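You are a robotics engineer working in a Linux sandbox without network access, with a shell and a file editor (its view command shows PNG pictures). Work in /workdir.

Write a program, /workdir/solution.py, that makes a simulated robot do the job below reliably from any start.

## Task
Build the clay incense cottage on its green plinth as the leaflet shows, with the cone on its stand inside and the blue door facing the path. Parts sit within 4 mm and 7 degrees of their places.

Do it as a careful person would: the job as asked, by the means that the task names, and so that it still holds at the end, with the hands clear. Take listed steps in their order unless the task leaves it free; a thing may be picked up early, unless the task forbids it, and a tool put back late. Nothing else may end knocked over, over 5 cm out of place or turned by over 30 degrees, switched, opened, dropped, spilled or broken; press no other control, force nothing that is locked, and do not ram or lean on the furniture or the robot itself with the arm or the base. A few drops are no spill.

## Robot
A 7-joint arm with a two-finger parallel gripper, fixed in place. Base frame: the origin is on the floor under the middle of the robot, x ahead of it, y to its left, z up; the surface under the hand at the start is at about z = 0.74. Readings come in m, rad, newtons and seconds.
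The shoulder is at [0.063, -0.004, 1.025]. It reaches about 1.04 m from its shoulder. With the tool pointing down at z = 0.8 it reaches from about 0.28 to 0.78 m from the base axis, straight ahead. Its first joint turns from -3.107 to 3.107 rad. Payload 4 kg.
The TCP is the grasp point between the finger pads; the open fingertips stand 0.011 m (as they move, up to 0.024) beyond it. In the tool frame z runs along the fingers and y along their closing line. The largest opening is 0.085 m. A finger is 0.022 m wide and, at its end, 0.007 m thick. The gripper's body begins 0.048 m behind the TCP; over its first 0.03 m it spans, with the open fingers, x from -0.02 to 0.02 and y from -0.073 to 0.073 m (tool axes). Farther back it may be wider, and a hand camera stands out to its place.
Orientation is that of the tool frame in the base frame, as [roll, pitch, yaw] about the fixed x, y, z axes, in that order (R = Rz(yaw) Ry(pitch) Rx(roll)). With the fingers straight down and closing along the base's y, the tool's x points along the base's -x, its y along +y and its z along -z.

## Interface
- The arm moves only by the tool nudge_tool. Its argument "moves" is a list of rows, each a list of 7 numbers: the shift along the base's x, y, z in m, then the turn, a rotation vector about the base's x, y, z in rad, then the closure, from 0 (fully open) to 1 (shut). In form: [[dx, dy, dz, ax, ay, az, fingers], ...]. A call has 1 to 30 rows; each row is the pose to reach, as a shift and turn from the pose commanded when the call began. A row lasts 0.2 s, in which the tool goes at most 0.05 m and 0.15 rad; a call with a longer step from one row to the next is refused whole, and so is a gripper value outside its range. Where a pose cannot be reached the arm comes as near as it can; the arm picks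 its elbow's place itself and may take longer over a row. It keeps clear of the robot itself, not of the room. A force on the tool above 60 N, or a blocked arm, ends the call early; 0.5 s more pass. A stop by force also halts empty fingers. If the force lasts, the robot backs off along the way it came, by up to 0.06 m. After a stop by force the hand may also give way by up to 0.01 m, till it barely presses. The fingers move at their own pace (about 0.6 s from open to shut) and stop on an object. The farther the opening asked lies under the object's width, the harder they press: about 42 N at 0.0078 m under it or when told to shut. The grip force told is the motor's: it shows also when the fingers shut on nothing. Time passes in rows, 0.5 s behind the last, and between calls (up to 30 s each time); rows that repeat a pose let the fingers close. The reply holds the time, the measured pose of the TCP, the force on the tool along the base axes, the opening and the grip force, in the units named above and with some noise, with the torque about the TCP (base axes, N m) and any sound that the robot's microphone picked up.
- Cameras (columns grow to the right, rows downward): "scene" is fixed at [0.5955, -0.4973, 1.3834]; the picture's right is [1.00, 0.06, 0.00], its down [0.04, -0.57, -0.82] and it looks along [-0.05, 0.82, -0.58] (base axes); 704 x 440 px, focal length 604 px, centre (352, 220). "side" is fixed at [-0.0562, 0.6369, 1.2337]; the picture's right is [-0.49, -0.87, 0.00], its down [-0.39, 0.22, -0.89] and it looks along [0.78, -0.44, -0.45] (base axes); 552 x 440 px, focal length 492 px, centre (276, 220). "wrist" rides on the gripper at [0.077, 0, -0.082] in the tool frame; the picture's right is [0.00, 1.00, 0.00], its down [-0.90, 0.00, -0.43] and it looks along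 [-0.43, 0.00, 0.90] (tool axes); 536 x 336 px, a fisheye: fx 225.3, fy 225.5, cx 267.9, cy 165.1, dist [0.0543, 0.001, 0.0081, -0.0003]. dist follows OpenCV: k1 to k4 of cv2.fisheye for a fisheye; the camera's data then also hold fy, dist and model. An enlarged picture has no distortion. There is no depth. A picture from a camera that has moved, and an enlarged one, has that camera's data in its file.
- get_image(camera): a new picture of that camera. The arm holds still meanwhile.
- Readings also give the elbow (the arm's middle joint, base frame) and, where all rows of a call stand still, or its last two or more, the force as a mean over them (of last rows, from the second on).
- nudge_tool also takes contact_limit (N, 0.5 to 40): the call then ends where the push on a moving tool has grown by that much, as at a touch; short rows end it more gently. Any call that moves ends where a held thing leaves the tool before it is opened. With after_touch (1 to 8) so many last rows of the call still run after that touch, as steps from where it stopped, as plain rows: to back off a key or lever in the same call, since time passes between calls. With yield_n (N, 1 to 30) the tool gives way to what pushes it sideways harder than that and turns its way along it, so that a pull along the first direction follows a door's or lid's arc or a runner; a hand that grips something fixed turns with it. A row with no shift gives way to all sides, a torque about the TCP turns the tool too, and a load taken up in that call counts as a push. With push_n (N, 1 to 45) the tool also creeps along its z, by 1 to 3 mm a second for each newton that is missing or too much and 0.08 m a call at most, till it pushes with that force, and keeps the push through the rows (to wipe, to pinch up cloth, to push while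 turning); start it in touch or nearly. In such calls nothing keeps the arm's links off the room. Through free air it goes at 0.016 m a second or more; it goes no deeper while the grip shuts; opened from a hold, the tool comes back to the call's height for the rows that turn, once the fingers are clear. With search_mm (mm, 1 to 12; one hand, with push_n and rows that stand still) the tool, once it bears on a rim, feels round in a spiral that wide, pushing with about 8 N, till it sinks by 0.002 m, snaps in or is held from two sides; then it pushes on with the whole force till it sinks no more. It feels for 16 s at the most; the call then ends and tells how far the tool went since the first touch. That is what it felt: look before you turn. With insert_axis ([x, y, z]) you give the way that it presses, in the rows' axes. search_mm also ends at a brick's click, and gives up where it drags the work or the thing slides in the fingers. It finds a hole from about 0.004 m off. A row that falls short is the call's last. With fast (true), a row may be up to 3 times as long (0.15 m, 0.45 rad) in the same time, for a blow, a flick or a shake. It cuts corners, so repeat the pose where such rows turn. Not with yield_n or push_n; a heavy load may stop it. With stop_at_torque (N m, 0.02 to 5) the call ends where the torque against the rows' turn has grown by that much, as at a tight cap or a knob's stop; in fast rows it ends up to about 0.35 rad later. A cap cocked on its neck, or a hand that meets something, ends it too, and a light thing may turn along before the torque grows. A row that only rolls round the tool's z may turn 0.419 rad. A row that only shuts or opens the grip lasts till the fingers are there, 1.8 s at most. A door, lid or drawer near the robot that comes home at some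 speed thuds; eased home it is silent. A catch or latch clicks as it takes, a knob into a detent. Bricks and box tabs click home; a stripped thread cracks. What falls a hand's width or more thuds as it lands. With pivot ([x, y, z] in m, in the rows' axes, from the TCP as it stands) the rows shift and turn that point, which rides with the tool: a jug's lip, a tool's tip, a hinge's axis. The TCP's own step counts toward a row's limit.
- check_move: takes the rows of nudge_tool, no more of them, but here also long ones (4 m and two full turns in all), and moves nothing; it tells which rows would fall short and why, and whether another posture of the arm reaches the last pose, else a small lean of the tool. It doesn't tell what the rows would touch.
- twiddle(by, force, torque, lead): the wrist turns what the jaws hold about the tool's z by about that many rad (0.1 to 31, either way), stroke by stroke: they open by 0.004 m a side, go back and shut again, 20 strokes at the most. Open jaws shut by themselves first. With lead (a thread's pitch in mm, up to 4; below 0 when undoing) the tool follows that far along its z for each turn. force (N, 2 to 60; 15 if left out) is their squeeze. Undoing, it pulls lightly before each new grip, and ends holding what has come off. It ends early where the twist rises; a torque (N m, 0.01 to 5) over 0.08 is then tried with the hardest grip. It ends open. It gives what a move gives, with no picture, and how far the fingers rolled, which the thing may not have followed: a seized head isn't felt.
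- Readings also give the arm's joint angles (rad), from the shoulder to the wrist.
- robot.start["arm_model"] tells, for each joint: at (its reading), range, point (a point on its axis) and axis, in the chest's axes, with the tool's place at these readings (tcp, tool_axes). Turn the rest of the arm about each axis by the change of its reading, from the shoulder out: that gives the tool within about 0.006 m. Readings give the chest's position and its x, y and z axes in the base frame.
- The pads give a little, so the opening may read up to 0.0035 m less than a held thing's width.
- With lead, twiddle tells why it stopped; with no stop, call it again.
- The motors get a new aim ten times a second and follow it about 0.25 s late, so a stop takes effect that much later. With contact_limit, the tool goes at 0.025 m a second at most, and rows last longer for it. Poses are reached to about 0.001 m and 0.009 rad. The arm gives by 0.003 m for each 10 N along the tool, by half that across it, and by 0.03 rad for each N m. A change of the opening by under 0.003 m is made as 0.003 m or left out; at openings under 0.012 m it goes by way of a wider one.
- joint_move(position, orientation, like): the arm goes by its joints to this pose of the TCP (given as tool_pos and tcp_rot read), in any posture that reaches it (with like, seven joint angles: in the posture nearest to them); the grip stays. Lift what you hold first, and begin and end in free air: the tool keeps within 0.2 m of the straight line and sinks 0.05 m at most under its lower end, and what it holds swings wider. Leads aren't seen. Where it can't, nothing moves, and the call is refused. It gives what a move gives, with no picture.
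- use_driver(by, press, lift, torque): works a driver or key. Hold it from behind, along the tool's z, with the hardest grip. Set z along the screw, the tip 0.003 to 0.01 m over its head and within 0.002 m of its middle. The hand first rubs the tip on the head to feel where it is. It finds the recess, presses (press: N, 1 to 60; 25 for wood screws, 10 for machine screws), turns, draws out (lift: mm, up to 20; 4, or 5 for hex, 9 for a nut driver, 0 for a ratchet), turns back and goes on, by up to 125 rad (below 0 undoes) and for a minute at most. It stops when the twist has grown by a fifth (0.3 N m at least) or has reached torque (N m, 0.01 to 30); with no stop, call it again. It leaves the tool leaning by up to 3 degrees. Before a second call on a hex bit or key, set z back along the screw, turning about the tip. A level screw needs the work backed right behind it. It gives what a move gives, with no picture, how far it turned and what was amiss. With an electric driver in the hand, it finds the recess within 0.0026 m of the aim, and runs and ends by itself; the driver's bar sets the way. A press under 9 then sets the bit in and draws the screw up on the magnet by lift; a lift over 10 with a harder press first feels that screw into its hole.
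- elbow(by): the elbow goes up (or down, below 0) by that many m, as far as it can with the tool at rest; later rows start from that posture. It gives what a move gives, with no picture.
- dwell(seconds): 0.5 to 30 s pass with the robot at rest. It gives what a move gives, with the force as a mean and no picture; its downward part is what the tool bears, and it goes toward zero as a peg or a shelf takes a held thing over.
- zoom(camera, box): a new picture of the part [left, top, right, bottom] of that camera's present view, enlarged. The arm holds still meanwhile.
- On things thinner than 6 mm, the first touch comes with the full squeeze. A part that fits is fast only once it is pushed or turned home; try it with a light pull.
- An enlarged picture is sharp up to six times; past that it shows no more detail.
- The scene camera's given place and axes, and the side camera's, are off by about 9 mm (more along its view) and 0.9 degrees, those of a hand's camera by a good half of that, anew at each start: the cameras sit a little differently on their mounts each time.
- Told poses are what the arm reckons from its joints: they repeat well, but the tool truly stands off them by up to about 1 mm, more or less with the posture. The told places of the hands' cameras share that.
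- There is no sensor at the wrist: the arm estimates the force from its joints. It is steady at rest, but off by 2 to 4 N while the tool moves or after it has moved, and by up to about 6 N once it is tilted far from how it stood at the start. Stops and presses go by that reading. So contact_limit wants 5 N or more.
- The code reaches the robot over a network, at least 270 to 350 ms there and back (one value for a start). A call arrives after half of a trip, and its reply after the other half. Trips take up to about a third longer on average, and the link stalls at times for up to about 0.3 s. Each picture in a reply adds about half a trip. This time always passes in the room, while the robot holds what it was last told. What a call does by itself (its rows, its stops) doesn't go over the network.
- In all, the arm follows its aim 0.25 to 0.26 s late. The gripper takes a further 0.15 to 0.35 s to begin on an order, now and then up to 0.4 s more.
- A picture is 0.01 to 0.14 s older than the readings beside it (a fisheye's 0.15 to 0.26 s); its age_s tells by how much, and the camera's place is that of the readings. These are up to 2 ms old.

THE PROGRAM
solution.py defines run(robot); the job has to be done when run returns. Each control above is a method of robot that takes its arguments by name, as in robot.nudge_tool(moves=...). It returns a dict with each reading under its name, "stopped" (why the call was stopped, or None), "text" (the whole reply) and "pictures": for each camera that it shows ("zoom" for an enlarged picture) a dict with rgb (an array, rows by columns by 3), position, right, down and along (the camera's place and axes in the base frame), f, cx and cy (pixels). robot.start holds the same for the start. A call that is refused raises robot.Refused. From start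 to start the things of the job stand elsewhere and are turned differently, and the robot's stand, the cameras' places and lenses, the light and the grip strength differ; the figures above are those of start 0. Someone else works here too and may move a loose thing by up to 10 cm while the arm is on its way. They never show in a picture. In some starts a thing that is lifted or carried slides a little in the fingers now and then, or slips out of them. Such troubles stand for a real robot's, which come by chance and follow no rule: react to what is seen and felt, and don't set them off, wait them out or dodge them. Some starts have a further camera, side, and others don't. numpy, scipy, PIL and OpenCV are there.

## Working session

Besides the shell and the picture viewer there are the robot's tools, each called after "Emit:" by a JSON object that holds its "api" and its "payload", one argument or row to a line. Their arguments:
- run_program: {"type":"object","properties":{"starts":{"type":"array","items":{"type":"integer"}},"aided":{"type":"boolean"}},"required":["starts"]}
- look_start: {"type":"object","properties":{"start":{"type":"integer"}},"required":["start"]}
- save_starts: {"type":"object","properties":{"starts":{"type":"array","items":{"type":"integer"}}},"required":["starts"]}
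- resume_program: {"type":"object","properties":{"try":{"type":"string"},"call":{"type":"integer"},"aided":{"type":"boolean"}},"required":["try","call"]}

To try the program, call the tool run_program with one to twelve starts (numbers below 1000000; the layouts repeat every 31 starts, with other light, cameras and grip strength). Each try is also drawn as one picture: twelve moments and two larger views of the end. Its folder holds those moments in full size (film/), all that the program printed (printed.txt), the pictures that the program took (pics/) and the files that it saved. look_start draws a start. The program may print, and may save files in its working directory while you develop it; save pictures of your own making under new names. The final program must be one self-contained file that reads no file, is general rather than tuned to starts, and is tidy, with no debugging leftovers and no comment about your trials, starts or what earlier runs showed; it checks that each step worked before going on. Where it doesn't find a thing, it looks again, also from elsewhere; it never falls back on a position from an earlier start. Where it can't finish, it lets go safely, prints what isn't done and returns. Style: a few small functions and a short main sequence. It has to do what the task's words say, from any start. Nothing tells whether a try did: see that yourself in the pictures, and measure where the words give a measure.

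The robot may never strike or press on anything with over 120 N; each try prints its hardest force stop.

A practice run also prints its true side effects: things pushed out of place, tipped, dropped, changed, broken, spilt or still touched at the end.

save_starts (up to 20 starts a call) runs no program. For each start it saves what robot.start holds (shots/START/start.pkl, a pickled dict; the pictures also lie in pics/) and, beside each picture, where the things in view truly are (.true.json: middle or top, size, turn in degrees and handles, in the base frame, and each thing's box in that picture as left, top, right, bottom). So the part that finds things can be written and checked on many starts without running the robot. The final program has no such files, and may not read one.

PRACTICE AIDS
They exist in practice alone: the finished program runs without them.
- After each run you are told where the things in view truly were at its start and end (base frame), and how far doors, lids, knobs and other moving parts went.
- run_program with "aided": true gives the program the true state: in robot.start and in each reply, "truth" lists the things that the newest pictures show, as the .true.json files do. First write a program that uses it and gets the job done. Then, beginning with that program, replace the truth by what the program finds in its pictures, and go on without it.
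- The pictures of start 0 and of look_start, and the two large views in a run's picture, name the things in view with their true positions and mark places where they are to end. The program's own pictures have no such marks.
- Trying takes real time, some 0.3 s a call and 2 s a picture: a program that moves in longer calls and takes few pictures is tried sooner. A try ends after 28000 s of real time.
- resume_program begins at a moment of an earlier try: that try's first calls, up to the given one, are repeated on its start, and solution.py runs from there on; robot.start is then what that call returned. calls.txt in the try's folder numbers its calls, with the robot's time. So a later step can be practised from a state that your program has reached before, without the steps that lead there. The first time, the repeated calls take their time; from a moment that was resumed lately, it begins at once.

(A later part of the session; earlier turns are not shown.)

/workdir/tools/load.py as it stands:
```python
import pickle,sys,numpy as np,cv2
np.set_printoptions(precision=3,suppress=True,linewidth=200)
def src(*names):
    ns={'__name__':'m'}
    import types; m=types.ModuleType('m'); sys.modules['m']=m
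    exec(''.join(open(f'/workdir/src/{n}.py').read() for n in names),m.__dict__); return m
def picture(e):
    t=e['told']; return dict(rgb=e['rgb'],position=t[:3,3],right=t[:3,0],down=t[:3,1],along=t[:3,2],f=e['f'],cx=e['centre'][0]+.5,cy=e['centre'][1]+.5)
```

View /workdir/tmp/a.png

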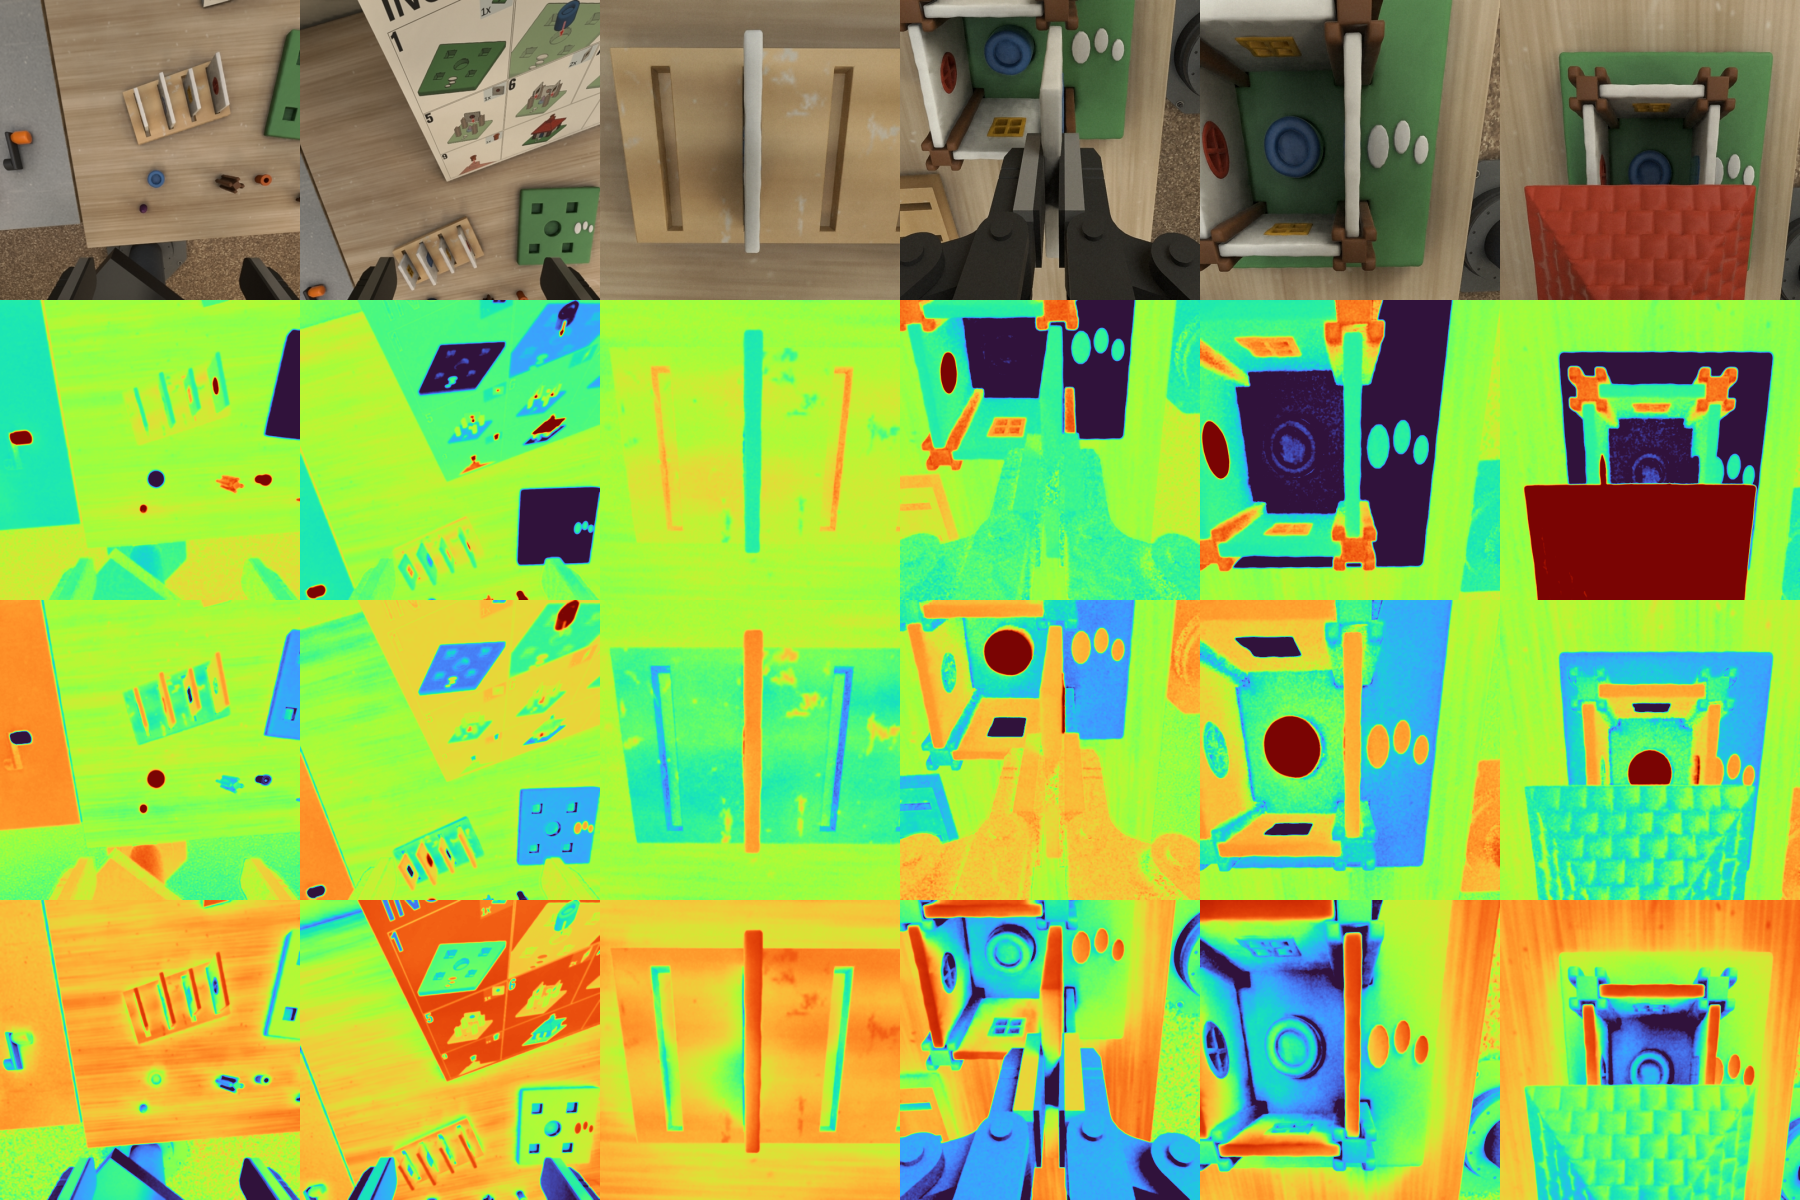

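```bash
cd /workdir; mkdir -p old; cp -r src old/src1; cat > src/a_geom.py <<'EOF'
"""Builds the clay incense cottage on its plinth, guided by the wrist camera."""
from dataclasses import dataclass
from functools import cached_property
from itertools import combinations, product

import cv2
import numpy as np
from scipy.ndimage import gaussian_filter1d, map_coordinates
from scipy.optimize import least_squares
from scipy.spatial import ConvexHull
from scipy.spatial.transform import Rotation

MM = 0.001
UP = np.array([0.0, 0.0, 1.0])
inverse, norm = np.linalg.inv, np.linalg.norm


class Trouble(Exception):
    """A step went wrong; the message says how."""


# ---------------------------------------------------------------- geometry

def pose(shift=(0, 0, 0), turn=(0, 0, 0)):
    """4 x 4 pose from a shift and a rotation vector."""
    out = np.eye(4)
    out[:3, :3] = Rotation.from_rotvec(turn).as_matrix()
    out[:3, 3] = shift
    return out


def upright(x, y, z, yaw=0.0):
    return pose((x, y, z), (0, 0, yaw))


def lifted(frame, by):
    return pose(by * UP) @ frame


def apply(frame, points):
    return np.asarray(points) @ frame[:3, :3].T + frame[:3, 3]


def turn_between(start, goal):
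    """The rotation vector, in base axes, that turns start into goal."""
    return Rotation.from_matrix(goal[:3, :3] @ start[:3, :3].T).as_rotvec()


def wrap(angle, period=2 * np.pi):
    return (angle + period / 2) % period - period / 2


def angles(count, period=2 * np.pi):
    return np.arange(count) * period / count


def disc(radius, z, x=0.0, y=0.0):
    """Rim points of a level disc; sizes in mm."""
    return np.array([(x + radius * np.cos(a), y + radius * np.sin(a), z) for a in angles(32)]) * MM


def plate(half_x, half_y, z, x=0.0, y=0.0, corner=0.0):
    """Rim points of a level rectangle with cut corners; sizes in mm."""
    cuts = {(corner, 0.0), (0.0, corner), (0.3 * corner, 0.3 * corner)}
    return np.array([(x + i * (half_x - u), y + j * (half_y - v), z)
                     for i in (-1, 1) for j in (-1, 1) for u, v in sorted(cuts)]) * MM


def solid(*sections):
    return np.vstack(sections)


def faces_of(points):
    """Planes of the convex hull, as rows of outward normal and offset."""
    return np.unique(ConvexHull(points).equations.round(6), axis=0)


def outside_by(faces, points):
    return (points @ faces[:, :-1].T + faces[:, -1]).max(1)
EOF
cat > src/b_shapes.py <<'EOF'


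# ---------------------------------------------------------------- the kit
# A part's origin is the middle of its foot. The plinth's is the middle of its round hole,
# level with its top, and its path runs toward -y.

class Shape:
    """Convex pieces of one colour."""

    def __init__(self, colour, *pieces):
        self.colour, self.pieces, self.points = colour, pieces, np.vstack(pieces)
        self.middle = (self.points.min(0) + self.points.max(0)) / 2
        self.radius = norm(self.points - self.middle, axis=1).max()

    @cached_property
    def faces(self):
        return [faces_of(piece) for piece in self.pieces]

    def resting(self, roll=0.0, floor=0.0):
        """Its pose, rolled about x, over a spot of the table."""
        rolled = pose(turn=(roll, 0, 0)) @ pose(-self.middle)
        return lifted(rolled, floor - apply(rolled, self.points)[:, 2].min())


@dataclass
class Grip:
    spins: np.ndarray  # the ways round the part's axis
    width: float       # between the pads
    tip: float         # the fingertips stay this far above the foot
    drop: float = 0.0  # the part is let go this far above its seat


@dataclass(eq=False)
class Kind:
    name: str
    shape: Shape
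    rests: list        # (pose over a spot of the table, the turn after which it looks the same)
    grips: tuple = ()
    sink: float = 0.0  # how deep it goes into its seat
    turns: int = 1     # ways it fits its seat
    mark: Shape = None  # points of another colour that tell it from its like, or which way it faces


def round_part(name, shape, width, tip, sink, roll):
    return Kind(name, shape, [(shape.resting(), 0), (shape.resting(roll), 2 * np.pi)],
                [Grip(angles(24), width * MM, tip * MM)], sink * MM, 24)


def wall(name, shape, colour, height):
    grips = [Grip(angles(2), 6 * MM, 44 * MM), Grip(angles(2) + np.pi / 2, np.ptp(shape.points[:, 0]), 44 * MM, 28 * MM)]
    mark = Shape(colour, *(plate(6, 0, height + z) for z in (-6, 0, 6)))
    return Kind(name, shape, [(shape.resting(floor=5 * MM), np.pi), (shape.resting(np.pi / 2), 2 * np.pi)],
                grips, 68 * MM, 2, mark)


def standing(name, shape, period, **rest):
    return Kind(name, shape, [(shape.resting(), period)], **rest)


SOCKETS = [(x, y) for x in (-42, 42) for y in (-34, 34)]
HOLES = Shape("hole", *(plate(10.7, 10.7, -2.3, x, y) for x, y in SOCKETS), disc(17, -2.3))
LONG_WALL, SHORT_WALL = (Shape("white", solid(plate(half, 2.9, 0), plate(half, 2.9, 65.3))) for half in (35.6, 27.6))
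POST_SHAPE = Shape("brown", solid(plate(5.5, 5.5, 0), plate(5.5, 5.5, 79.4)), *(
    solid(*(plate(h, h, z, x, y, 1.5) for h, z in ((2.2, 0), (3.2, 1.5), (3.2, 78), (2.2, 79.4))))
    for x, y in product((-6.7, 6.7), repeat=2)))

PLINTH = standing("plinth", Shape("green", solid(plate(80, 75, -18, 0, -10, 4), plate(80, 75, -1, 0, -10, 4))),
                  2 * np.pi, mark=Shape("white", plate(4, 1, 1, 0, -49), plate(3, 1, 1, 5, -63), plate(2, 1, 1, -2, -75)))
BLOCK = standing("drying block", Shape("beech", solid(plate(85, 44, 0), plate(85, 44, 18))), np.pi)
LEAFLET = standing("leaflet", Shape("white", solid(plate(210, 96, 0), plate(210, 4, 265, 0, 92))), 2 * np.pi)
STAND = round_part("stand", Shape("blue", solid(disc(14.5, 0), disc(16, 2), disc(16, 22.5), disc(14, 25))),
                   32, 14, 12, np.pi / 2)
CONE = round_part("cone", Shape("purple", solid(disc(8.1, 0), disc(7.5, 17), disc(2.4, 30.3))), 16, 8, 6, 1.6)
CHIMNEY = round_part("chimney", Shape("orange", solid(disc(8.1, 0), disc(8.1, 24)),
                                      solid(disc(10.4, 24), disc(10.4, 28.5), disc(9.6, 29.3))), 21, 12, 8, 1.48)
POST = Kind("post", POST_SHAPE, [(POST_SHAPE.resting(), np.pi / 2), (POST_SHAPE.resting(np.pi / 2), np.pi)],
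            [Grip(angles(4), 20 * MM, 52 * MM)], 12 * MM, 4)
ROUND_WALL = wall("round window wall", LONG_WALL, "red", 38)
SQUARE_WALL = wall("square window wall", SHORT_WALL, "yellow", 38)
DOOR_WALL = wall("door wall", LONG_WALL, "blue", 28)
ROOF = standing("roof", Shape("red", solid(plate(60.5, 52.4, 0), plate(60.5, 52.4, 14), plate(13.5, 13.5, 55)),
                              solid(plate(14, 14, 50), plate(14, 14, 77.5))),
                np.pi, grips=[Grip(angles(4), 28 * MM, 58 * MM)], sink=8 * MM, turns=2)
LOOSE = [PLINTH, BLOCK, STAND, CONE, POST, ROUND_WALL, SQUARE_WALL, DOOR_WALL, ROOF, CHIMNEY]
EOF
cat > src/c_see.py <<'EOF'


# ---------------------------------------------------------------- seeing
# Colours are told by log(R/G), log(B/G) and log brightness, each less that of the table's wood.
# A score is above 0 where a pixel has the colour.

COLOURS = {
    "hole": lambda red, blue, light: [-3 * light],
    "green": lambda red, blue, light: [4 * (-red - 0.22), 4 * (0.2 - blue)],
    "blue": lambda red, blue, light: [5 * (-red - 0.22), 5 * (blue - 0.33)],
    "purple": lambda red, blue, light: [4 * (red - 0.1), 4 * (blue - 0.3)],
    "brown": lambda red, blue, light: [9 * (red - 0.13 + 0.1 * np.minimum(-0.25 - light, 0)),
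                                       9 * (0.5 - red), 9 * (0.1 - blue), 9 * (blue + 0.35)],
    "orange": lambda red, blue, light: [5 * (red - 0.3), 5 * (-blue - 0.3 * red - 0.08)],
    "yellow": lambda red, blue, light: [5 * (0.4 - red), 5 * red, 5 * (-blue - 0.3)],
    "red": lambda red, blue, light: [5 * (red - 0.4), 5 * (blue + 0.4 * red - 0.03), 5 * (0.3 - blue)],
    "white": lambda red, blue, light: [12 * (0.7 * blue - 0.3 * red - 0.055), 12 * (0.4 - blue),
                                       12 * (red + 0.3), 12 * (0.05 - red), 2 * (light + 1.1)],
    "beech": lambda red, blue, light: [25 * (-blue - 0.04), 12 * (red + 0.1), 12 * (0.2 - red), 4 * (light + 0.6)],
}


class View:
    """A picture without distortion, with the pose of the camera that took it."""

    def __init__(self, picture, mount, wood):
        axes = np.c_[picture["right"], picture["down"], picture["along"]]
        self.told = pose(picture["position"], Rotation.from_matrix(axes).as_rotvec())
        self.camera = self.told @ mount
        self.f, self.centre = picture["f"], np.array([picture["cx"], picture["cy"]]) - 0.5
        self.size = np.array(picture["rgb"].shape[1::-1])
        log = np.log(cv2.GaussianBlur(picture["rgb"].astype(np.float32), (0, 0), 1.0) + 8)
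        self.tones = np.dstack([log[..., 0] - log[..., 1], log[..., 2] - log[..., 1], log.mean(2)])
        self.wood, self.scores = wood, {}

    def score(self, colour):
        if colour not in self.scores:
            score = np.minimum.reduce(COLOURS[colour](*np.moveaxis(self.tones - self.wood, 2, 0)))
            self.scores[colour] = score if colour == "hole" else np.clip(score, -1, 1)
        return self.scores[colour]

    def project(self, points):
        local = (points - self.camera[:3, 3]) @ self.camera[:3, :3]
        return local[..., :2] / np.maximum(local[..., 2:], 0.01) * self.f + self.centre

    def scale(self, points):
        """Pixels to the metre at these points."""
        return self.f / np.maximum((points - self.camera[:3, 3]) @ self.camera[:3, 2], 0.01)

    def shows(self, colour, points, beyond=0.0):
        """From 0 to 1, whether the picture has the colour at each point."""
        pixels = np.rint(self.project(points)).astype(int)
        within = np.clip(pixels, 0, self.size - 1)
        shown = np.clip(0.5 + self.score(colour)[within[..., 1], within[..., 0]], 0, 1)
        return np.where((pixels == within).all(-1), shown, beyond)


def probes(shape, rest):
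    """Points just inside a resting shape, rings just outside its foot and its top, and their margin."""
    points = apply(rest, shape.points)
    size, floor = np.ptp(points, axis=0), points[:, 2].min()
    margin = np.clip(0.15 * size[:2].min(), 2 * MM, 7 * MM)
    sides = faces_of(points[:, :2])

    def ring(offset, level):
        rays = np.c_[np.cos(angles(20)), np.sin(angles(20))] * (size[:2] + 2 * offset)
        length = ((offset - sides[:, 2]) / np.maximum(rays @ sides[:, :2].T, 1e-9)).min(1)
        return np.c_[rays * length[:, None], np.full(20, floor + level * size[2])]

    inner = np.vstack([ring(-margin, level)[k::2] for k, level in ((0, 0.1), (1, 0.4), (0, 0.7), (1, 0.95))])
    inner = inner[outside_by(faces_of(points), inner) < 0]
    return inner, np.array([ring(1.3 * margin, 0), ring(1.3 * margin, 1)]), margin


def spot(view, kind, rest, period, centre, radius):
    """Where within radius of centre the view shows a kind resting so: a list of (match, pose)."""
    colour = kind.shape.colour
    inner, outer, margin = probes(kind.shape, rest)
    steps = np.arange(-radius, radius, margin)
    spots = np.array(np.meshgrid(steps, steps, 0.0)).reshape(3, -1).T
    spots = spots[norm(spots, axis=1) < radius] + centre
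    found = []
    for yaw in angles(int(period * norm(outer[0, :, :2], axis=1).max() / (1.5 * margin)) + 1, period):
        turned = upright(0, 0, 0, yaw)
        near = spots
        for point in apply(turned, inner[::len(inner) // 3 + 1]):
            near = near if len(spots) < 5000 and kind is PLINTH else near[view.shows(colour, near + point) > 0]
        match = view.shows(colour, near[:, None] + apply(turned, inner)).mean(1)
        near, match = near[match > 0.5], match[match > 0.5]
        around = near[:, None, None] + apply(turned, outer)
        match -= np.maximum(view.shows(colour, around, 0.5), view.shows("white", around)).min(1).mean(1)
        if kind.mark:
            match += 0.2 * view.shows(kind.mark.colour, near[:, None] + apply(turned @ rest, kind.mark.points)).mean(1)
        found += [(match[i], pose(near[i]) @ turned @ rest) for i in np.argsort(-match)[:40] if match[i] > 0.5]
    return found


@dataclass(eq=False)
class Thing:
    kind: Kind
    place: np.ndarray
    match: float = 1.0

    @property
    def middle(self):
        return apply(self.place, self.kind.shape.middle)

    def is_like(self, other):
        """Whether both could be the same thing, seen twice."""
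        if self.kind.shape.colour != other.kind.shape.colour:
            return False
        return min(self.distance(other.middle[None]), other.distance(self.middle[None])) < 14 * MM

    def distance(self, points):
        local = apply(inverse(self.place), points)
        return min(outside_by(faces, local).min() for faces in self.kind.shape.faces)


def distinct(things):
    """The best match of each group of like things."""
    kept = []
    for thing in sorted(things, key=lambda t: -t.match):
        if not any(thing.is_like(other) for other in kept):
            kept.append(thing)
    return kept


def find_things(view, kinds, centre, radius):
    return distinct([Thing(kind, place, match) for kind in kinds for rest, period in kind.rests
                     for match, place in spot(view, kind, rest, period, centre, radius)])


def outline(view, shape, place):
    """Points along a shape's outline in a view, in its own axes, and the outward normals in the picture."""
    hulls = []
    for piece in shape.pieces:
        pixels = view.project(apply(place, piece))
        order = cv2.convexHull(pixels.astype(np.float32), returnPoints=False)[:, 0]
        side = np.roll(pixels[order], -1, 0) - pixels[order]
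        length = np.maximum(norm(side, axis=1), 1e-6)
        hulls.append((piece[order], pixels[order], np.c_[side[:, 1], -side[:, 0]] / length[:, None], length))
    points, normals = [], []
    for corners, _, sides, length in hulls:
        ends = np.cumsum(length)
        along = np.arange(3, ends[-1], max(6, ends[-1] / 200))
        i = np.searchsorted(ends, along)
        ahead = corners[(i + 1) % len(ends)]
        points.append(ahead + (corners[i] - ahead) * ((ends[i] - along) / length[i])[:, None])
        normals.append(sides[i])
    points, normals = np.vstack(points), np.vstack(normals)
    outside = view.project(apply(place, points)) + 2 * normals
    keep = ((outside > 4) & (outside < view.size - 5)).all(1)
    for _, pixels, sides, _ in hulls:
        keep &= ((outside[:, None] - pixels) * sides).sum(2).max(1) > 0
    return points[keep], normals[keep]


def find_edges(view, shape, place, reach):
    """The picture's edges within reach of a shape's outline, and the share of it that has one."""
    points, normals = outline(view, shape, place)
    span = min(reach * view.scale(apply(place, shape.middle)), 100)
    steps = np.arange(-span - 3, span + 3, 0.5)
    lines = view.project(apply(place, points))[:, None] + normals[:, None] * steps[:, None]
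    profile = map_coordinates(view.score(shape.colour), (lines[..., 1], lines[..., 0]), order=1, mode="nearest")
    drop = -10 * gaussian_filter1d(profile, 2, axis=1, order=1, mode="nearest")
    best = (drop * (1 - 0.3 * (steps / steps[0]) ** 2)).argmax(1)
    rows = np.arange(len(best))
    good = (drop[rows, best] > 0.4) & (abs(steps[best]) <= span + 0.5)
    return points[good], lines[rows, best][good], normals[good], good.sum() / (len(good) + 1)


def misfit(view, place, edges):
    """How far, in m, the edges lie from the outline."""
    world = apply(place, edges[0])
    return ((view.project(world) - edges[1]) * edges[2]).sum(1) / view.scale(world)


def slack(x=0, y=0, z=0, roll=0, pitch=0, yaw=0):
    """How far a pose may be off, in mm and degrees."""
    return np.r_[np.array([x, y, z]) * MM, np.radians([roll, pitch, yaw])]


FLAT = slack(20, 20, yaw=20)


def fit(views, shape, place, freedom=FLAT, reaches=(5, 3, 1.5, 0.8), axes=None):
    """Moves a shape onto its edges, free along the given axes or the base's. Gives its pose and the share met."""
    frame = np.eye(4) if axes is None else axes.copy()
    frame[:3, 3] = apply(place, shape.middle)
    local = inverse(frame) @ place

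    def moved(x):
        return frame @ pose(x[:3] * freedom[:3], x[3:] * freedom[3:]) @ local

    def errors(x, found, reach):
        trial = moved(x)
        return np.concatenate([misfit(v, trial, e) / (0.2 * reach * MM) for v, e in zip(views, found)] + [0.5 * x])

    step = np.zeros(6)
    for reach in reaches:
        found = [find_edges(view, shape, moved(step), reach * MM) for view in views]
        step = least_squares(errors, step, args=(found, reach), loss="cauchy", max_nfev=15).x
    return moved(step), min(find_edges(view, shape, moved(step), 0.6 * MM)[3] for view in views)
EOF
cat > tools/t3.py <<'EOF'
import sys,time; sys.path.insert(0,'tools')
from load import *
m=src('a_geom','b_shapes','c_see')
def wood_of(L):
    t=np.vstack([m.View(picture(e),np.eye(4),0).tones[::6,::6].reshape(-1,3) for e in L])
    w=np.array([.16,-.25,4.9])
    for k in range(3): w=np.median(t[(abs(t-w)<[.06,.06,.3]).all(1)],0)
    return w
for s in map(int,sys.argv[1:]):
    L,T=pickle.load(open(f'runs/013_start{s}/log.pkl','rb'))
    w=wood_of(L); t0=time.time(); A=[]
    for e in L:
        v=m.View(picture(e),np.eye(4),w); A+=m.find_things(v,m.LOOSE,e['p'],.22)
    A=m.distinct(A)
    T={(t['name'],tuple(t['centre'])):t for t in list(T)+[t for e in L for t in e['truth']]}.values()
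    print('==',s,w,'%.1fs'%(time.time()-t0)); used=set()
    o=[]
    for a in A:
        c=[t for t in T if a.kind.name in t['name']]
        t=min(c,key=lambda t:np.linalg.norm(a.middle-t['centre']),default=None); d=np.linalg.norm(a.middle-t['centre'])*1000 if t else 999
        yaw=np.degrees(np.arctan2(a.place[1,0],a.place[0,0]))
        if d<20: used.add(id(t)); o.append(f"{a.kind.name[:5]} {a.match:.2f} {d:.0f}"+(f" y{m.wrap(yaw-t['yaw'],np.degrees(a.kind.rests[0][1])):.0f}" if a.kind.rests[0][1] else '')+(' LYING' if a.place[2,2]<.9 else ''))
        else: print('  FALSE',a.kind.name,round(a.match,2),a.middle,'lying' if a.place[2,2]<.9 else '',round(d))
    print('  ','; '.join(o))
    for t in T:
        if id(t) not in used and any(k.name in t['name'] for k in m.LOOSE): print('  MISSED',t['name'],t['centre'])
EOF
python3 tools/t3.py 5 10 11
```

```text
== 5 [ 0.128 -0.232  4.866] 41.1s
  FALSE square window wall 0.82 [0.135 0.28  0.778]  361
  FALSE round window wall 0.81 [ 0.553 -0.094  0.778]  457
  FALSE round window wall 0.8 [0.129 0.22  0.778]  440
  FALSE square window wall 0.8 [0.448 0.421 0.778]  29
  FALSE square window wall 0.79 [0.244 0.208 0.778]  319
  FALSE square window wall 0.77 [0.871 0.248 0.778]  385
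  FALSE square window wall 0.76 [0.33  0.047 0.778]  391
  FALSE square window wall 0.76 [0.047 0.27  0.743] lying 445
  FALSE round window wall 0.76 [0.258 0.45  0.778]  300
  FALSE square window wall 0.75 [0.508 0.423 0.778]  32
  FALSE square window wall 0.73 [0.288 0.206 0.778]  293
  FALSE square window wall 0.72 [0.256 0.106 0.778]  385
  FALSE round window wall 0.72 [ 0.531 -0.144  0.778]  507
  FALSE square window wall 0.72 [0.083 0.278 0.778]  408
  FALSE square window wall 0.72 [0.063 0.318 0.778]  412
  FALSE square window wall 0.71 [0.787 0.328 0.778]  281
  FALSE square window wall 0.7 [0.157 0.586 0.778]  326
  FALSE square window wall 0.7 [0.281 0.676 0.778]  285
  FALSE square window wall 0.69 [ 0.364 -0.027  0.778]  445
  FALSE square window wall 0.69 [0.318 0.095 0.778]  356
  FALSE square window wall 0.69 [0.25  0.25  0.778]  284
  FALSE square window wall 0.68 [0.185 0.268 0.778]  324
  FALSE round window wall 0.68 [0.838 0.335 0.778]  294
  FALSE round window wall 0.68 [0.856 0.317 0.778]  314
  FALSE round window wall 0.68 [ 0.316 -0.041  0.778]  465
  FALSE round window wall 0.67 [0.318 0.172 0.778]  297
  FALSE square window wall 0.66 [0.264 0.077 0.778]  402
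  FALSE square window wall 0.65 [0.915 0.254 0.778]  425
  FALSE round window wall 0.64 [0.109 0.336 0.778]  437
  FALSE square window wall 0.64 [0.27  0.224 0.778]  290
  FALSE square window wall 0.64 [0.123 0.316 0.778]  356
  FALSE round window wall 0.63 [0.131 0.6   0.778]  477
  FALSE square window wall 0.63 [0.356 0.047 0.778]  380
  FALSE square window wall 0.63 [0.71  0.427 0.778]  199
  FALSE square window wall 0.62 [0.199 0.44  0.778]  254
  FALSE round window wall 0.62 [0.288 0.158 0.778]  329
  FALSE square window wall 0.62 [0.163 0.278 0.778]  337
  FALSE square window wall 0.61 [0.754 0.431 0.778]  243
  FALSE square window wall 0.61 [0.186 0.208 0.778]  360
  FALSE square window wall 0.61 [0.093 0.316 0.778]  384
  FALSE round window wall 0.6 [0.137 0.302 0.778]  413
  FALSE round window wall 0.6 [0.721 0.445 0.743] lying 197
  FALSE square window wall 0.6 [0.296 0.188 0.778]  299
  FALSE square window wall 0.6 [0.215 0.452 0.743] lying 241
  FALSE square window wall 0.6 [0.36  0.015 0.778]  407
  FALSE round window wall 0.6 [0.079 0.298 0.778]  471
  FALSE round window wall 0.59 [0.83  0.445 0.778]  296
  FALSE round window wall 0.59 [0.9   0.273 0.743] lying 368
  FALSE square window wall 0.58 [0.313 0.708 0.778]  294
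  FALSE chimney 0.58 [0.276 0.596 0.75 ] lying 464
  FALSE round window wall 0.58 [0.382 0.023 0.778]  377
  FALSE round window wall 0.58 [0.36  0.075 0.778]  342
  FALSE round window wall 0.58 [ 0.338 -0.009  0.778]  426
  FALSE round window wall 0.58 [0.798 0.536 0.743] lying 308
  FALSE round window wall 0.57 [0.265 0.634 0.778]  390
  FALSE door wall 0.57 [0.706 0.463 0.778]  227
  FALSE round window wall 0.56 [0.274 0.127 0.743] lying 361
  FALSE square window wall 0.55 [ 0.535 -0.082  0.778]  474
  FALSE square window wall 0.55 [0.319 0.55  0.778]  168
  FALSE square window wall 0.55 [0.335 0.566 0.778]  166
  FALSE round window wall 0.54 [0.147 0.62  0.778]  474
  FALSE round window wall 0.54 [ 0.535 -0.104  0.778]  467
  FALSE round window wall 0.54 [0.533 0.736 0.778]  373
  FALSE square window wall 0.54 [0.3   0.077 0.778]  381
  FALSE post 0.54 [0.715 0.05  0.75 ] lying 48
  FALSE square window wall 0.53 [0.351 0.582 0.778]  168
  FALSE round window wall 0.53 [0.285 0.532 0.778]  310
  FALSE square window wall 0.52 [0.77  0.419 0.778]  257
  FALSE round window wall 0.5 [ 0.314 -0.022  0.743] lying 450
   plint 1.16 9 y3; door  1.04 8 y1; roof 1.00 4 y-4; cone 1.00 4; stand 0.99 8 LYING; post 0.97 6 y-17; squar 0.97 8 y-2; chimn 0.95 6; round 0.93 5 y1; post 0.92 3 y11; squar 0.85 7 y-2; post 0.77 6 y-21; post 0.71 4 y-14
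  MISSED slotted drying block [0.499, 0.406, 0.749]
== 10 [ 0.159 -0.228  4.917] 59.0s
  FALSE square window wall 0.9 [0.534 0.261 0.778]  52
  FALSE square window wall 0.84 [0.139 0.284 0.778]  292
  FALSE round window wall 0.78 [0.141 0.228 0.778]  393
  FALSE square window wall 0.75 [0.312 0.075 0.778]  288
  FALSE square window wall 0.75 [0.071 0.56  0.778]  416
  FALSE round window wall 0.75 [0.773 0.279 0.778]  242
  FALSE square window wall 0.75 [0.061 0.277 0.743] lying 372
  FALSE round window wall 0.74 [0.258 0.35  0.778]  284
  FALSE square window wall 0.74 [0.182 0.182 0.778]  291
  FALSE square window wall 0.73 [0.267 0.113 0.743] lying 281
  FALSE square window wall 0.73 [0.296 0.386 0.778]  137
  FALSE square window wall 0.73 [ 0.527 -0.154  0.778]  452
  FALSE square window wall 0.73 [0.336 0.039 0.778]  304
  FALSE round window wall 0.72 [0.374 0.466 0.778]  248
  FALSE round window wall 0.72 [0.338 0.43  0.778]  248
  FALSE square window wall 0.71 [0.069 0.32  0.778]  357
  FALSE square window wall 0.71 [0.161 0.294 0.778]  269
  FALSE square window wall 0.7 [0.089 0.28  0.778]  342
  FALSE square window wall 0.69 [0.378 0.011 0.778]  310
  FALSE round window wall 0.68 [0.901 0.215 0.778]  375
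  FALSE square window wall 0.68 [0.273 0.574 0.778]  277
  FALSE square window wall 0.68 [ 0.272 -0.033  0.778]  399
  FALSE round window wall 0.68 [0.059 0.59  0.778]  568
  FALSE square window wall 0.66 [ 0.366 -0.029  0.778]  351
  FALSE round window wall 0.65 [0.939 0.157 0.778]  425
  FALSE square window wall 0.65 [0.268 0.071 0.778]  313
  FALSE square window wall 0.65 [0.141 0.306 0.778]  287
  FALSE round window wall 0.65 [0.808 0.257 0.778]  277
  FALSE square window wall 0.65 [ 0.531 -0.126  0.778]  424
  FALSE square window wall 0.64 [0.194 0.33  0.778]  232
  FALSE square window wall 0.64 [0.288 0.426 0.778]  161
  FALSE round window wall 0.63 [0.755 0.285 0.778]  225
  FALSE square window wall 0.62 [0.181 0.612 0.778]  364
  FALSE post 0.62 [0.484 0.081 0.78 ]  83
  FALSE round window wall 0.61 [0.117 0.336 0.778]  419
  FALSE square window wall 0.61 [0.202 0.202 0.778]  264
  FALSE square window wall 0.61 [ 0.318 -0.045  0.778]  386
  FALSE round window wall 0.61 [0.83  0.433 0.778]  338
  FALSE round window wall 0.61 [0.039 0.566 0.778]  572
  FALSE round window wall 0.6 [0.805 0.321 0.778]  278
  FALSE square window wall 0.6 [0.282 0.138 0.778]  249
  FALSE square window wall 0.6 [0.099 0.316 0.778]  327
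  FALSE round window wall 0.6 [0.085 0.3   0.778]  447
  FALSE round window wall 0.6 [0.919 0.163 0.778]  404
  FALSE square window wall 0.6 [0.801 0.207 0.778]  318
  FALSE square window wall 0.59 [0.721 0.269 0.778]  227
  FALSE round window wall 0.59 [0.317 0.478 0.778]  295
  FALSE round window wall 0.59 [0.848 0.293 0.778]  317
  FALSE round window wall 0.58 [0.738 0.485 0.778]  295
  FALSE square window wall 0.58 [0.083 0.526 0.778]  388
  FALSE square window wall 0.58 [0.127 0.318 0.778]  299
  FALSE round window wall 0.57 [0.127 0.6   0.778]  519
  FALSE round window wall 0.57 [0.099 0.548 0.778]  512
  FALSE square window wall 0.57 [0.36  0.001 0.778]  326
  FALSE round window wall 0.57 [0.707 0.431 0.743] lying 238
  FALSE round window wall 0.57 [0.269 0.642 0.778]  452
  FALSE round window wall 0.57 [0.149 0.534 0.778]  462
  FALSE square window wall 0.55 [0.963 0.139 0.743] lying 494
  FALSE round window wall 0.55 [0.187 0.361 0.743] lying 357
  FALSE square window wall 0.55 [0.658 0.368 0.743] lying 180
  FALSE round window wall 0.55 [0.051 0.506 0.778]  533
  FALSE round window wall 0.55 [ 0.342 -0.011  0.778]  342
  FALSE round window wall 0.54 [0.27  0.41  0.778]  294
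  FALSE round window wall 0.54 [0.29  0.055 0.778]  326
  FALSE round window wall 0.54 [0.257 0.526 0.778]  372
  FALSE square window wall 0.54 [0.175 0.25  0.778]  267
  FALSE square window wall 0.54 [0.749 0.515 0.743] lying 335
  FALSE round window wall 0.54 [0.111 0.262 0.778]  420
  FALSE round window wall 0.54 [0.718 0.445 0.778]  253
  FALSE square window wall 0.54 [0.736 0.389 0.778]  257
  FALSE round window wall 0.53 [0.796 0.479 0.778]  335
  FALSE round window wall 0.53 [0.749 0.311 0.778]  222
  FALSE square window wall 0.53 [0.232 0.132 0.778]  285
  FALSE square window wall 0.52 [0.869 0.279 0.778]  374
  FALSE round window wall 0.52 [0.752 0.363 0.778]  238
  FALSE round window wall 0.51 [0.891 0.193 0.778]  369
  FALSE round window wall 0.51 [0.296 0.448 0.778]  293
  FALSE square window wall 0.51 [0.145 0.193 0.743] lying 320
  FALSE round window wall 0.51 [0.872 0.395 0.778]  361
  FALSE round window wall 0.5 [0.837 0.216 0.743] lying 314
   plint 1.16 8 y-1; roof 0.98 7 y-4; stand 0.98 12; door  0.98 12 y0; chimn 0.95 13; squar 0.95 12 y-1; post 0.93 19 y20; post 0.90 15 y-19; post 0.85 12 y25; cone 0.84 12; post 0.81 11 y1; squar 0.75 13 y-1; dryin 0.58 15 y4
  MISSED round window wall [0.531, 0.274, 0.778]
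== 11 [ 0.181 -0.282  4.945] 57.0s
  FALSE round window wall 0.91 [0.574 0.236 0.778]  84
  FALSE round window wall 0.82 [0.131 0.228 0.778]  436
  FALSE square window wall 0.8 [0.312 0.438 0.778]  307
  FALSE square window wall 0.78 [0.139 0.282 0.778]  434
  FALSE round window wall 0.77 [ 0.347 -0.011  0.778]  269
  FALSE square window wall 0.77 [ 0.308 -0.036  0.743] lying 347
  FALSE square window wall 0.76 [0.054 0.277 0.743] lying 518
  FALSE square window wall 0.76 [0.444 0.43  0.778]  199
  FALSE square window wall 0.76 [0.339 0.041 0.778]  273
  FALSE square window wall 0.75 [0.282 0.18  0.778]  283
  FALSE square window wall 0.74 [0.488 0.43  0.778]  174
  FALSE square window wall 0.74 [0.225 0.225 0.743] lying 342
  FALSE round window wall 0.73 [0.819 0.088 0.778]  268
  FALSE square window wall 0.72 [0.514 0.768 0.778]  494
  FALSE square window wall 0.72 [0.323 0.091 0.778]  263
  FALSE round window wall 0.72 [0.935 0.006 0.778]  403
  FALSE square window wall 0.71 [0.496 0.718 0.778]  447
  FALSE round window wall 0.7 [0.821 0.066 0.778]  276
  FALSE round window wall 0.7 [ 0.907 -0.064  0.778]  409
  FALSE square window wall 0.7 [0.275 0.077 0.778]  313
  FALSE square window wall 0.7 [0.63  0.575 0.778]  302
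  FALSE round window wall 0.69 [ 0.785 -0.078  0.778]  323
  FALSE square window wall 0.68 [0.063 0.32  0.778]  512
  FALSE square window wall 0.68 [0.244 0.206 0.778]  320
  FALSE square window wall 0.68 [0.478 0.746 0.778]  478
  FALSE round window wall 0.68 [ 0.826 -0.128  0.743] lying 388
  FALSE square window wall 0.68 [0.185 0.274 0.778]  387
  FALSE round window wall 0.68 [0.111 0.338 0.778]  486
  FALSE square window wall 0.68 [0.274 0.12  0.743] lying 302
  FALSE square window wall 0.67 [0.935 0.076 0.778]  390
  FALSE square window wall 0.67 [0.292 0.206 0.778]  272
  FALSE round window wall 0.67 [0.837 0.252 0.743] lying 297
  FALSE square window wall 0.67 [0.793 0.226 0.778]  227
  FALSE round window wall 0.66 [ 0.819 -0.016  0.778]  309
  FALSE square window wall 0.66 [0.502 0.748 0.778]  476
  FALSE roof 0.66 [ 0.567 -0.275  0.779]  26
  FALSE square window wall 0.66 [ 0.943 -0.132  0.778]  500
  FALSE square window wall 0.65 [0.254 0.25  0.778]  315
  FALSE round window wall 0.65 [0.448 0.462 0.778]  329
  FALSE round window wall 0.65 [0.057 0.22  0.778]  508
  FALSE round window wall 0.65 [ 0.917 -0.132  0.778]  456
  FALSE round window wall 0.64 [0.299 0.059 0.778]  278
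  FALSE square window wall 0.64 [0.907 0.1   0.778]  356
  FALSE square window wall 0.64 [0.534 0.742 0.778]  466
  FALSE square window wall 0.64 [0.547 0.217 0.778]  28
  FALSE square window wall 0.64 [0.893 0.274 0.778]  320
  FALSE round window wall 0.64 [ 0.841 -0.056  0.778]  350
  FALSE post 0.63 [0.674 0.323 0.78 ]  307
  FALSE round window wall 0.63 [0.262 0.138 0.778]  299
  FALSE square window wall 0.63 [0.416 0.488 0.778]  263
  FALSE square window wall 0.62 [0.537 0.175 0.778]  34
  FALSE round window wall 0.62 [0.324 0.18  0.778]  238
  FALSE round window wall 0.62 [0.161 0.318 0.778]  432
  FALSE round window wall 0.62 [0.524 0.684 0.778]  533
  FALSE square window wall 0.62 [0.789 0.012 0.778]  290
  FALSE round window wall 0.62 [0.448 0.766 0.778]  624
  FALSE round window wall 0.61 [ 0.315 -0.009  0.778]  294
  FALSE round window wall 0.61 [0.568 0.746 0.778]  593
  FALSE square window wall 0.61 [0.274 0.226 0.778]  292
  FALSE square window wall 0.61 [0.089 0.286 0.778]  484
  FALSE round window wall 0.61 [0.252 0.224 0.778]  316
  FALSE round window wall 0.61 [0.668 0.648 0.778]  507
  FALSE square window wall 0.61 [0.192 0.208 0.778]  372
  FALSE round window wall 0.6 [ 0.871 -0.082  0.778]  389
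  FALSE square window wall 0.6 [0.791 0.108 0.778]  244
  FALSE round window wall 0.6 [0.482 0.684 0.778]  537
  FALSE square window wall 0.6 [0.937 0.126 0.778]  380
  FALSE square window wall 0.6 [0.624 0.666 0.778]  392
  FALSE square window wall 0.6 [0.658 0.675 0.743] lying 408
  FALSE round window wall 0.6 [0.3   0.23  0.778]  271
  FALSE square window wall 0.59 [0.913 0.082 0.778]  367
  FALSE square window wall 0.59 [0.131 0.32  0.778]  444
  FALSE square window wall 0.59 [0.909 0.124 0.778]  353
  FALSE square window wall 0.58 [0.59  0.555 0.778]  277
  FALSE square window wall 0.58 [0.095 0.32  0.778]  480
  FALSE drying block 0.58 [0.299 0.326 0.749]  289
  FALSE square window wall 0.58 [ 0.945 -0.06   0.778]  458
  FALSE square window wall 0.58 [0.865 0.028 0.778]  344
  FALSE round window wall 0.58 [0.819 0.026 0.743] lying 290
  FALSE round window wall 0.58 [0.917 0.02  0.778]  382
  FALSE round window wall 0.58 [ 0.907 -0.016  0.778]  387
  FALSE round window wall 0.57 [0.308 0.132 0.778]  253
  FALSE round window wall 0.57 [ 0.817 -0.152  0.778]  398
  FALSE round window wall 0.57 [ 0.855 -0.128  0.778]  407
  FALSE square window wall 0.57 [0.911 0.06  0.778]  373
  FALSE square window wall 0.57 [0.599 0.254 0.778]  36
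  FALSE square window wall 0.56 [0.165 0.28  0.778]  408
  FALSE round window wall 0.56 [ 0.901 -0.124  0.778]  439
  FALSE square window wall 0.56 [0.336 0.418 0.778]  276
  FALSE round window wall 0.56 [0.83  0.14  0.743] lying 273
  FALSE round window wall 0.56 [0.5   0.678 0.778]  529
  FALSE round window wall 0.56 [0.823 0.264 0.778]  286
  FALSE square window wall 0.55 [0.837 0.232 0.778]  269
  FALSE square window wall 0.55 [0.568 0.459 0.778]  181
  FALSE round window wall 0.55 [0.61  0.486 0.778]  337
  FALSE round window wall 0.55 [0.161 0.188 0.778]  401
  FALSE round window wall 0.55 [0.57  0.616 0.778]  463
  FALSE round window wall 0.54 [0.915 0.176 0.778]  356
  FALSE square window wall 0.54 [0.826 0.443 0.778]  302
  FALSE square window wall 0.54 [0.608 0.459 0.778]  184
  FALSE round window wall 0.54 [0.927 0.23  0.778]  375
  FALSE square window wall 0.54 [0.825 0.2   0.778]  262
  FALSE square window wall 0.54 [0.602 0.666 0.778]  389
  FALSE round window wall 0.54 [0.444 0.698 0.778]  558
  FALSE round window wall 0.53 [ 0.867 -0.024  0.778]  354
  FALSE square window wall 0.53 [0.911 0.15  0.778]  350
  FALSE chimney 0.53 [0.574 0.519 0.75 ] lying 221
  FALSE round window wall 0.53 [0.873 0.16  0.778]  314
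  FALSE round window wall 0.52 [0.44  0.722 0.778]  582
  FALSE round window wall 0.52 [0.819 0.114 0.778]  262
  FALSE round window wall 0.52 [0.436 0.644 0.778]  507
  FALSE round window wall 0.51 [0.534 0.545 0.778]  393
  FALSE round window wall 0.51 [0.825 0.178 0.778]  267
  FALSE round window wall 0.51 [0.442 0.664 0.778]  525
  FALSE round window wall 0.51 [0.568 0.662 0.778]  509
  FALSE round window wall 0.5 [0.436 0.594 0.778]  459
  FALSE round window wall 0.5 [0.566 0.706 0.778]  553
  FALSE square window wall 0.5 [0.138 0.193 0.743] lying 428
   plint 1.17 5 y3; chimn 0.99 3; round 0.99 3 y2; post 0.95 1 y-6; cone 0.94 2; stand 0.92 4; squar 0.90 3 y0; post 0.89 3 y-22; post 0.86 3 y43; squar 0.86 3 y6; post 0.61 2 y-2; dryin 0.56 5 y-9
  MISSED door wall [0.568, 0.236, 0.778]
  MISSED cottage roof [0.543, -0.286, 0.779]
```

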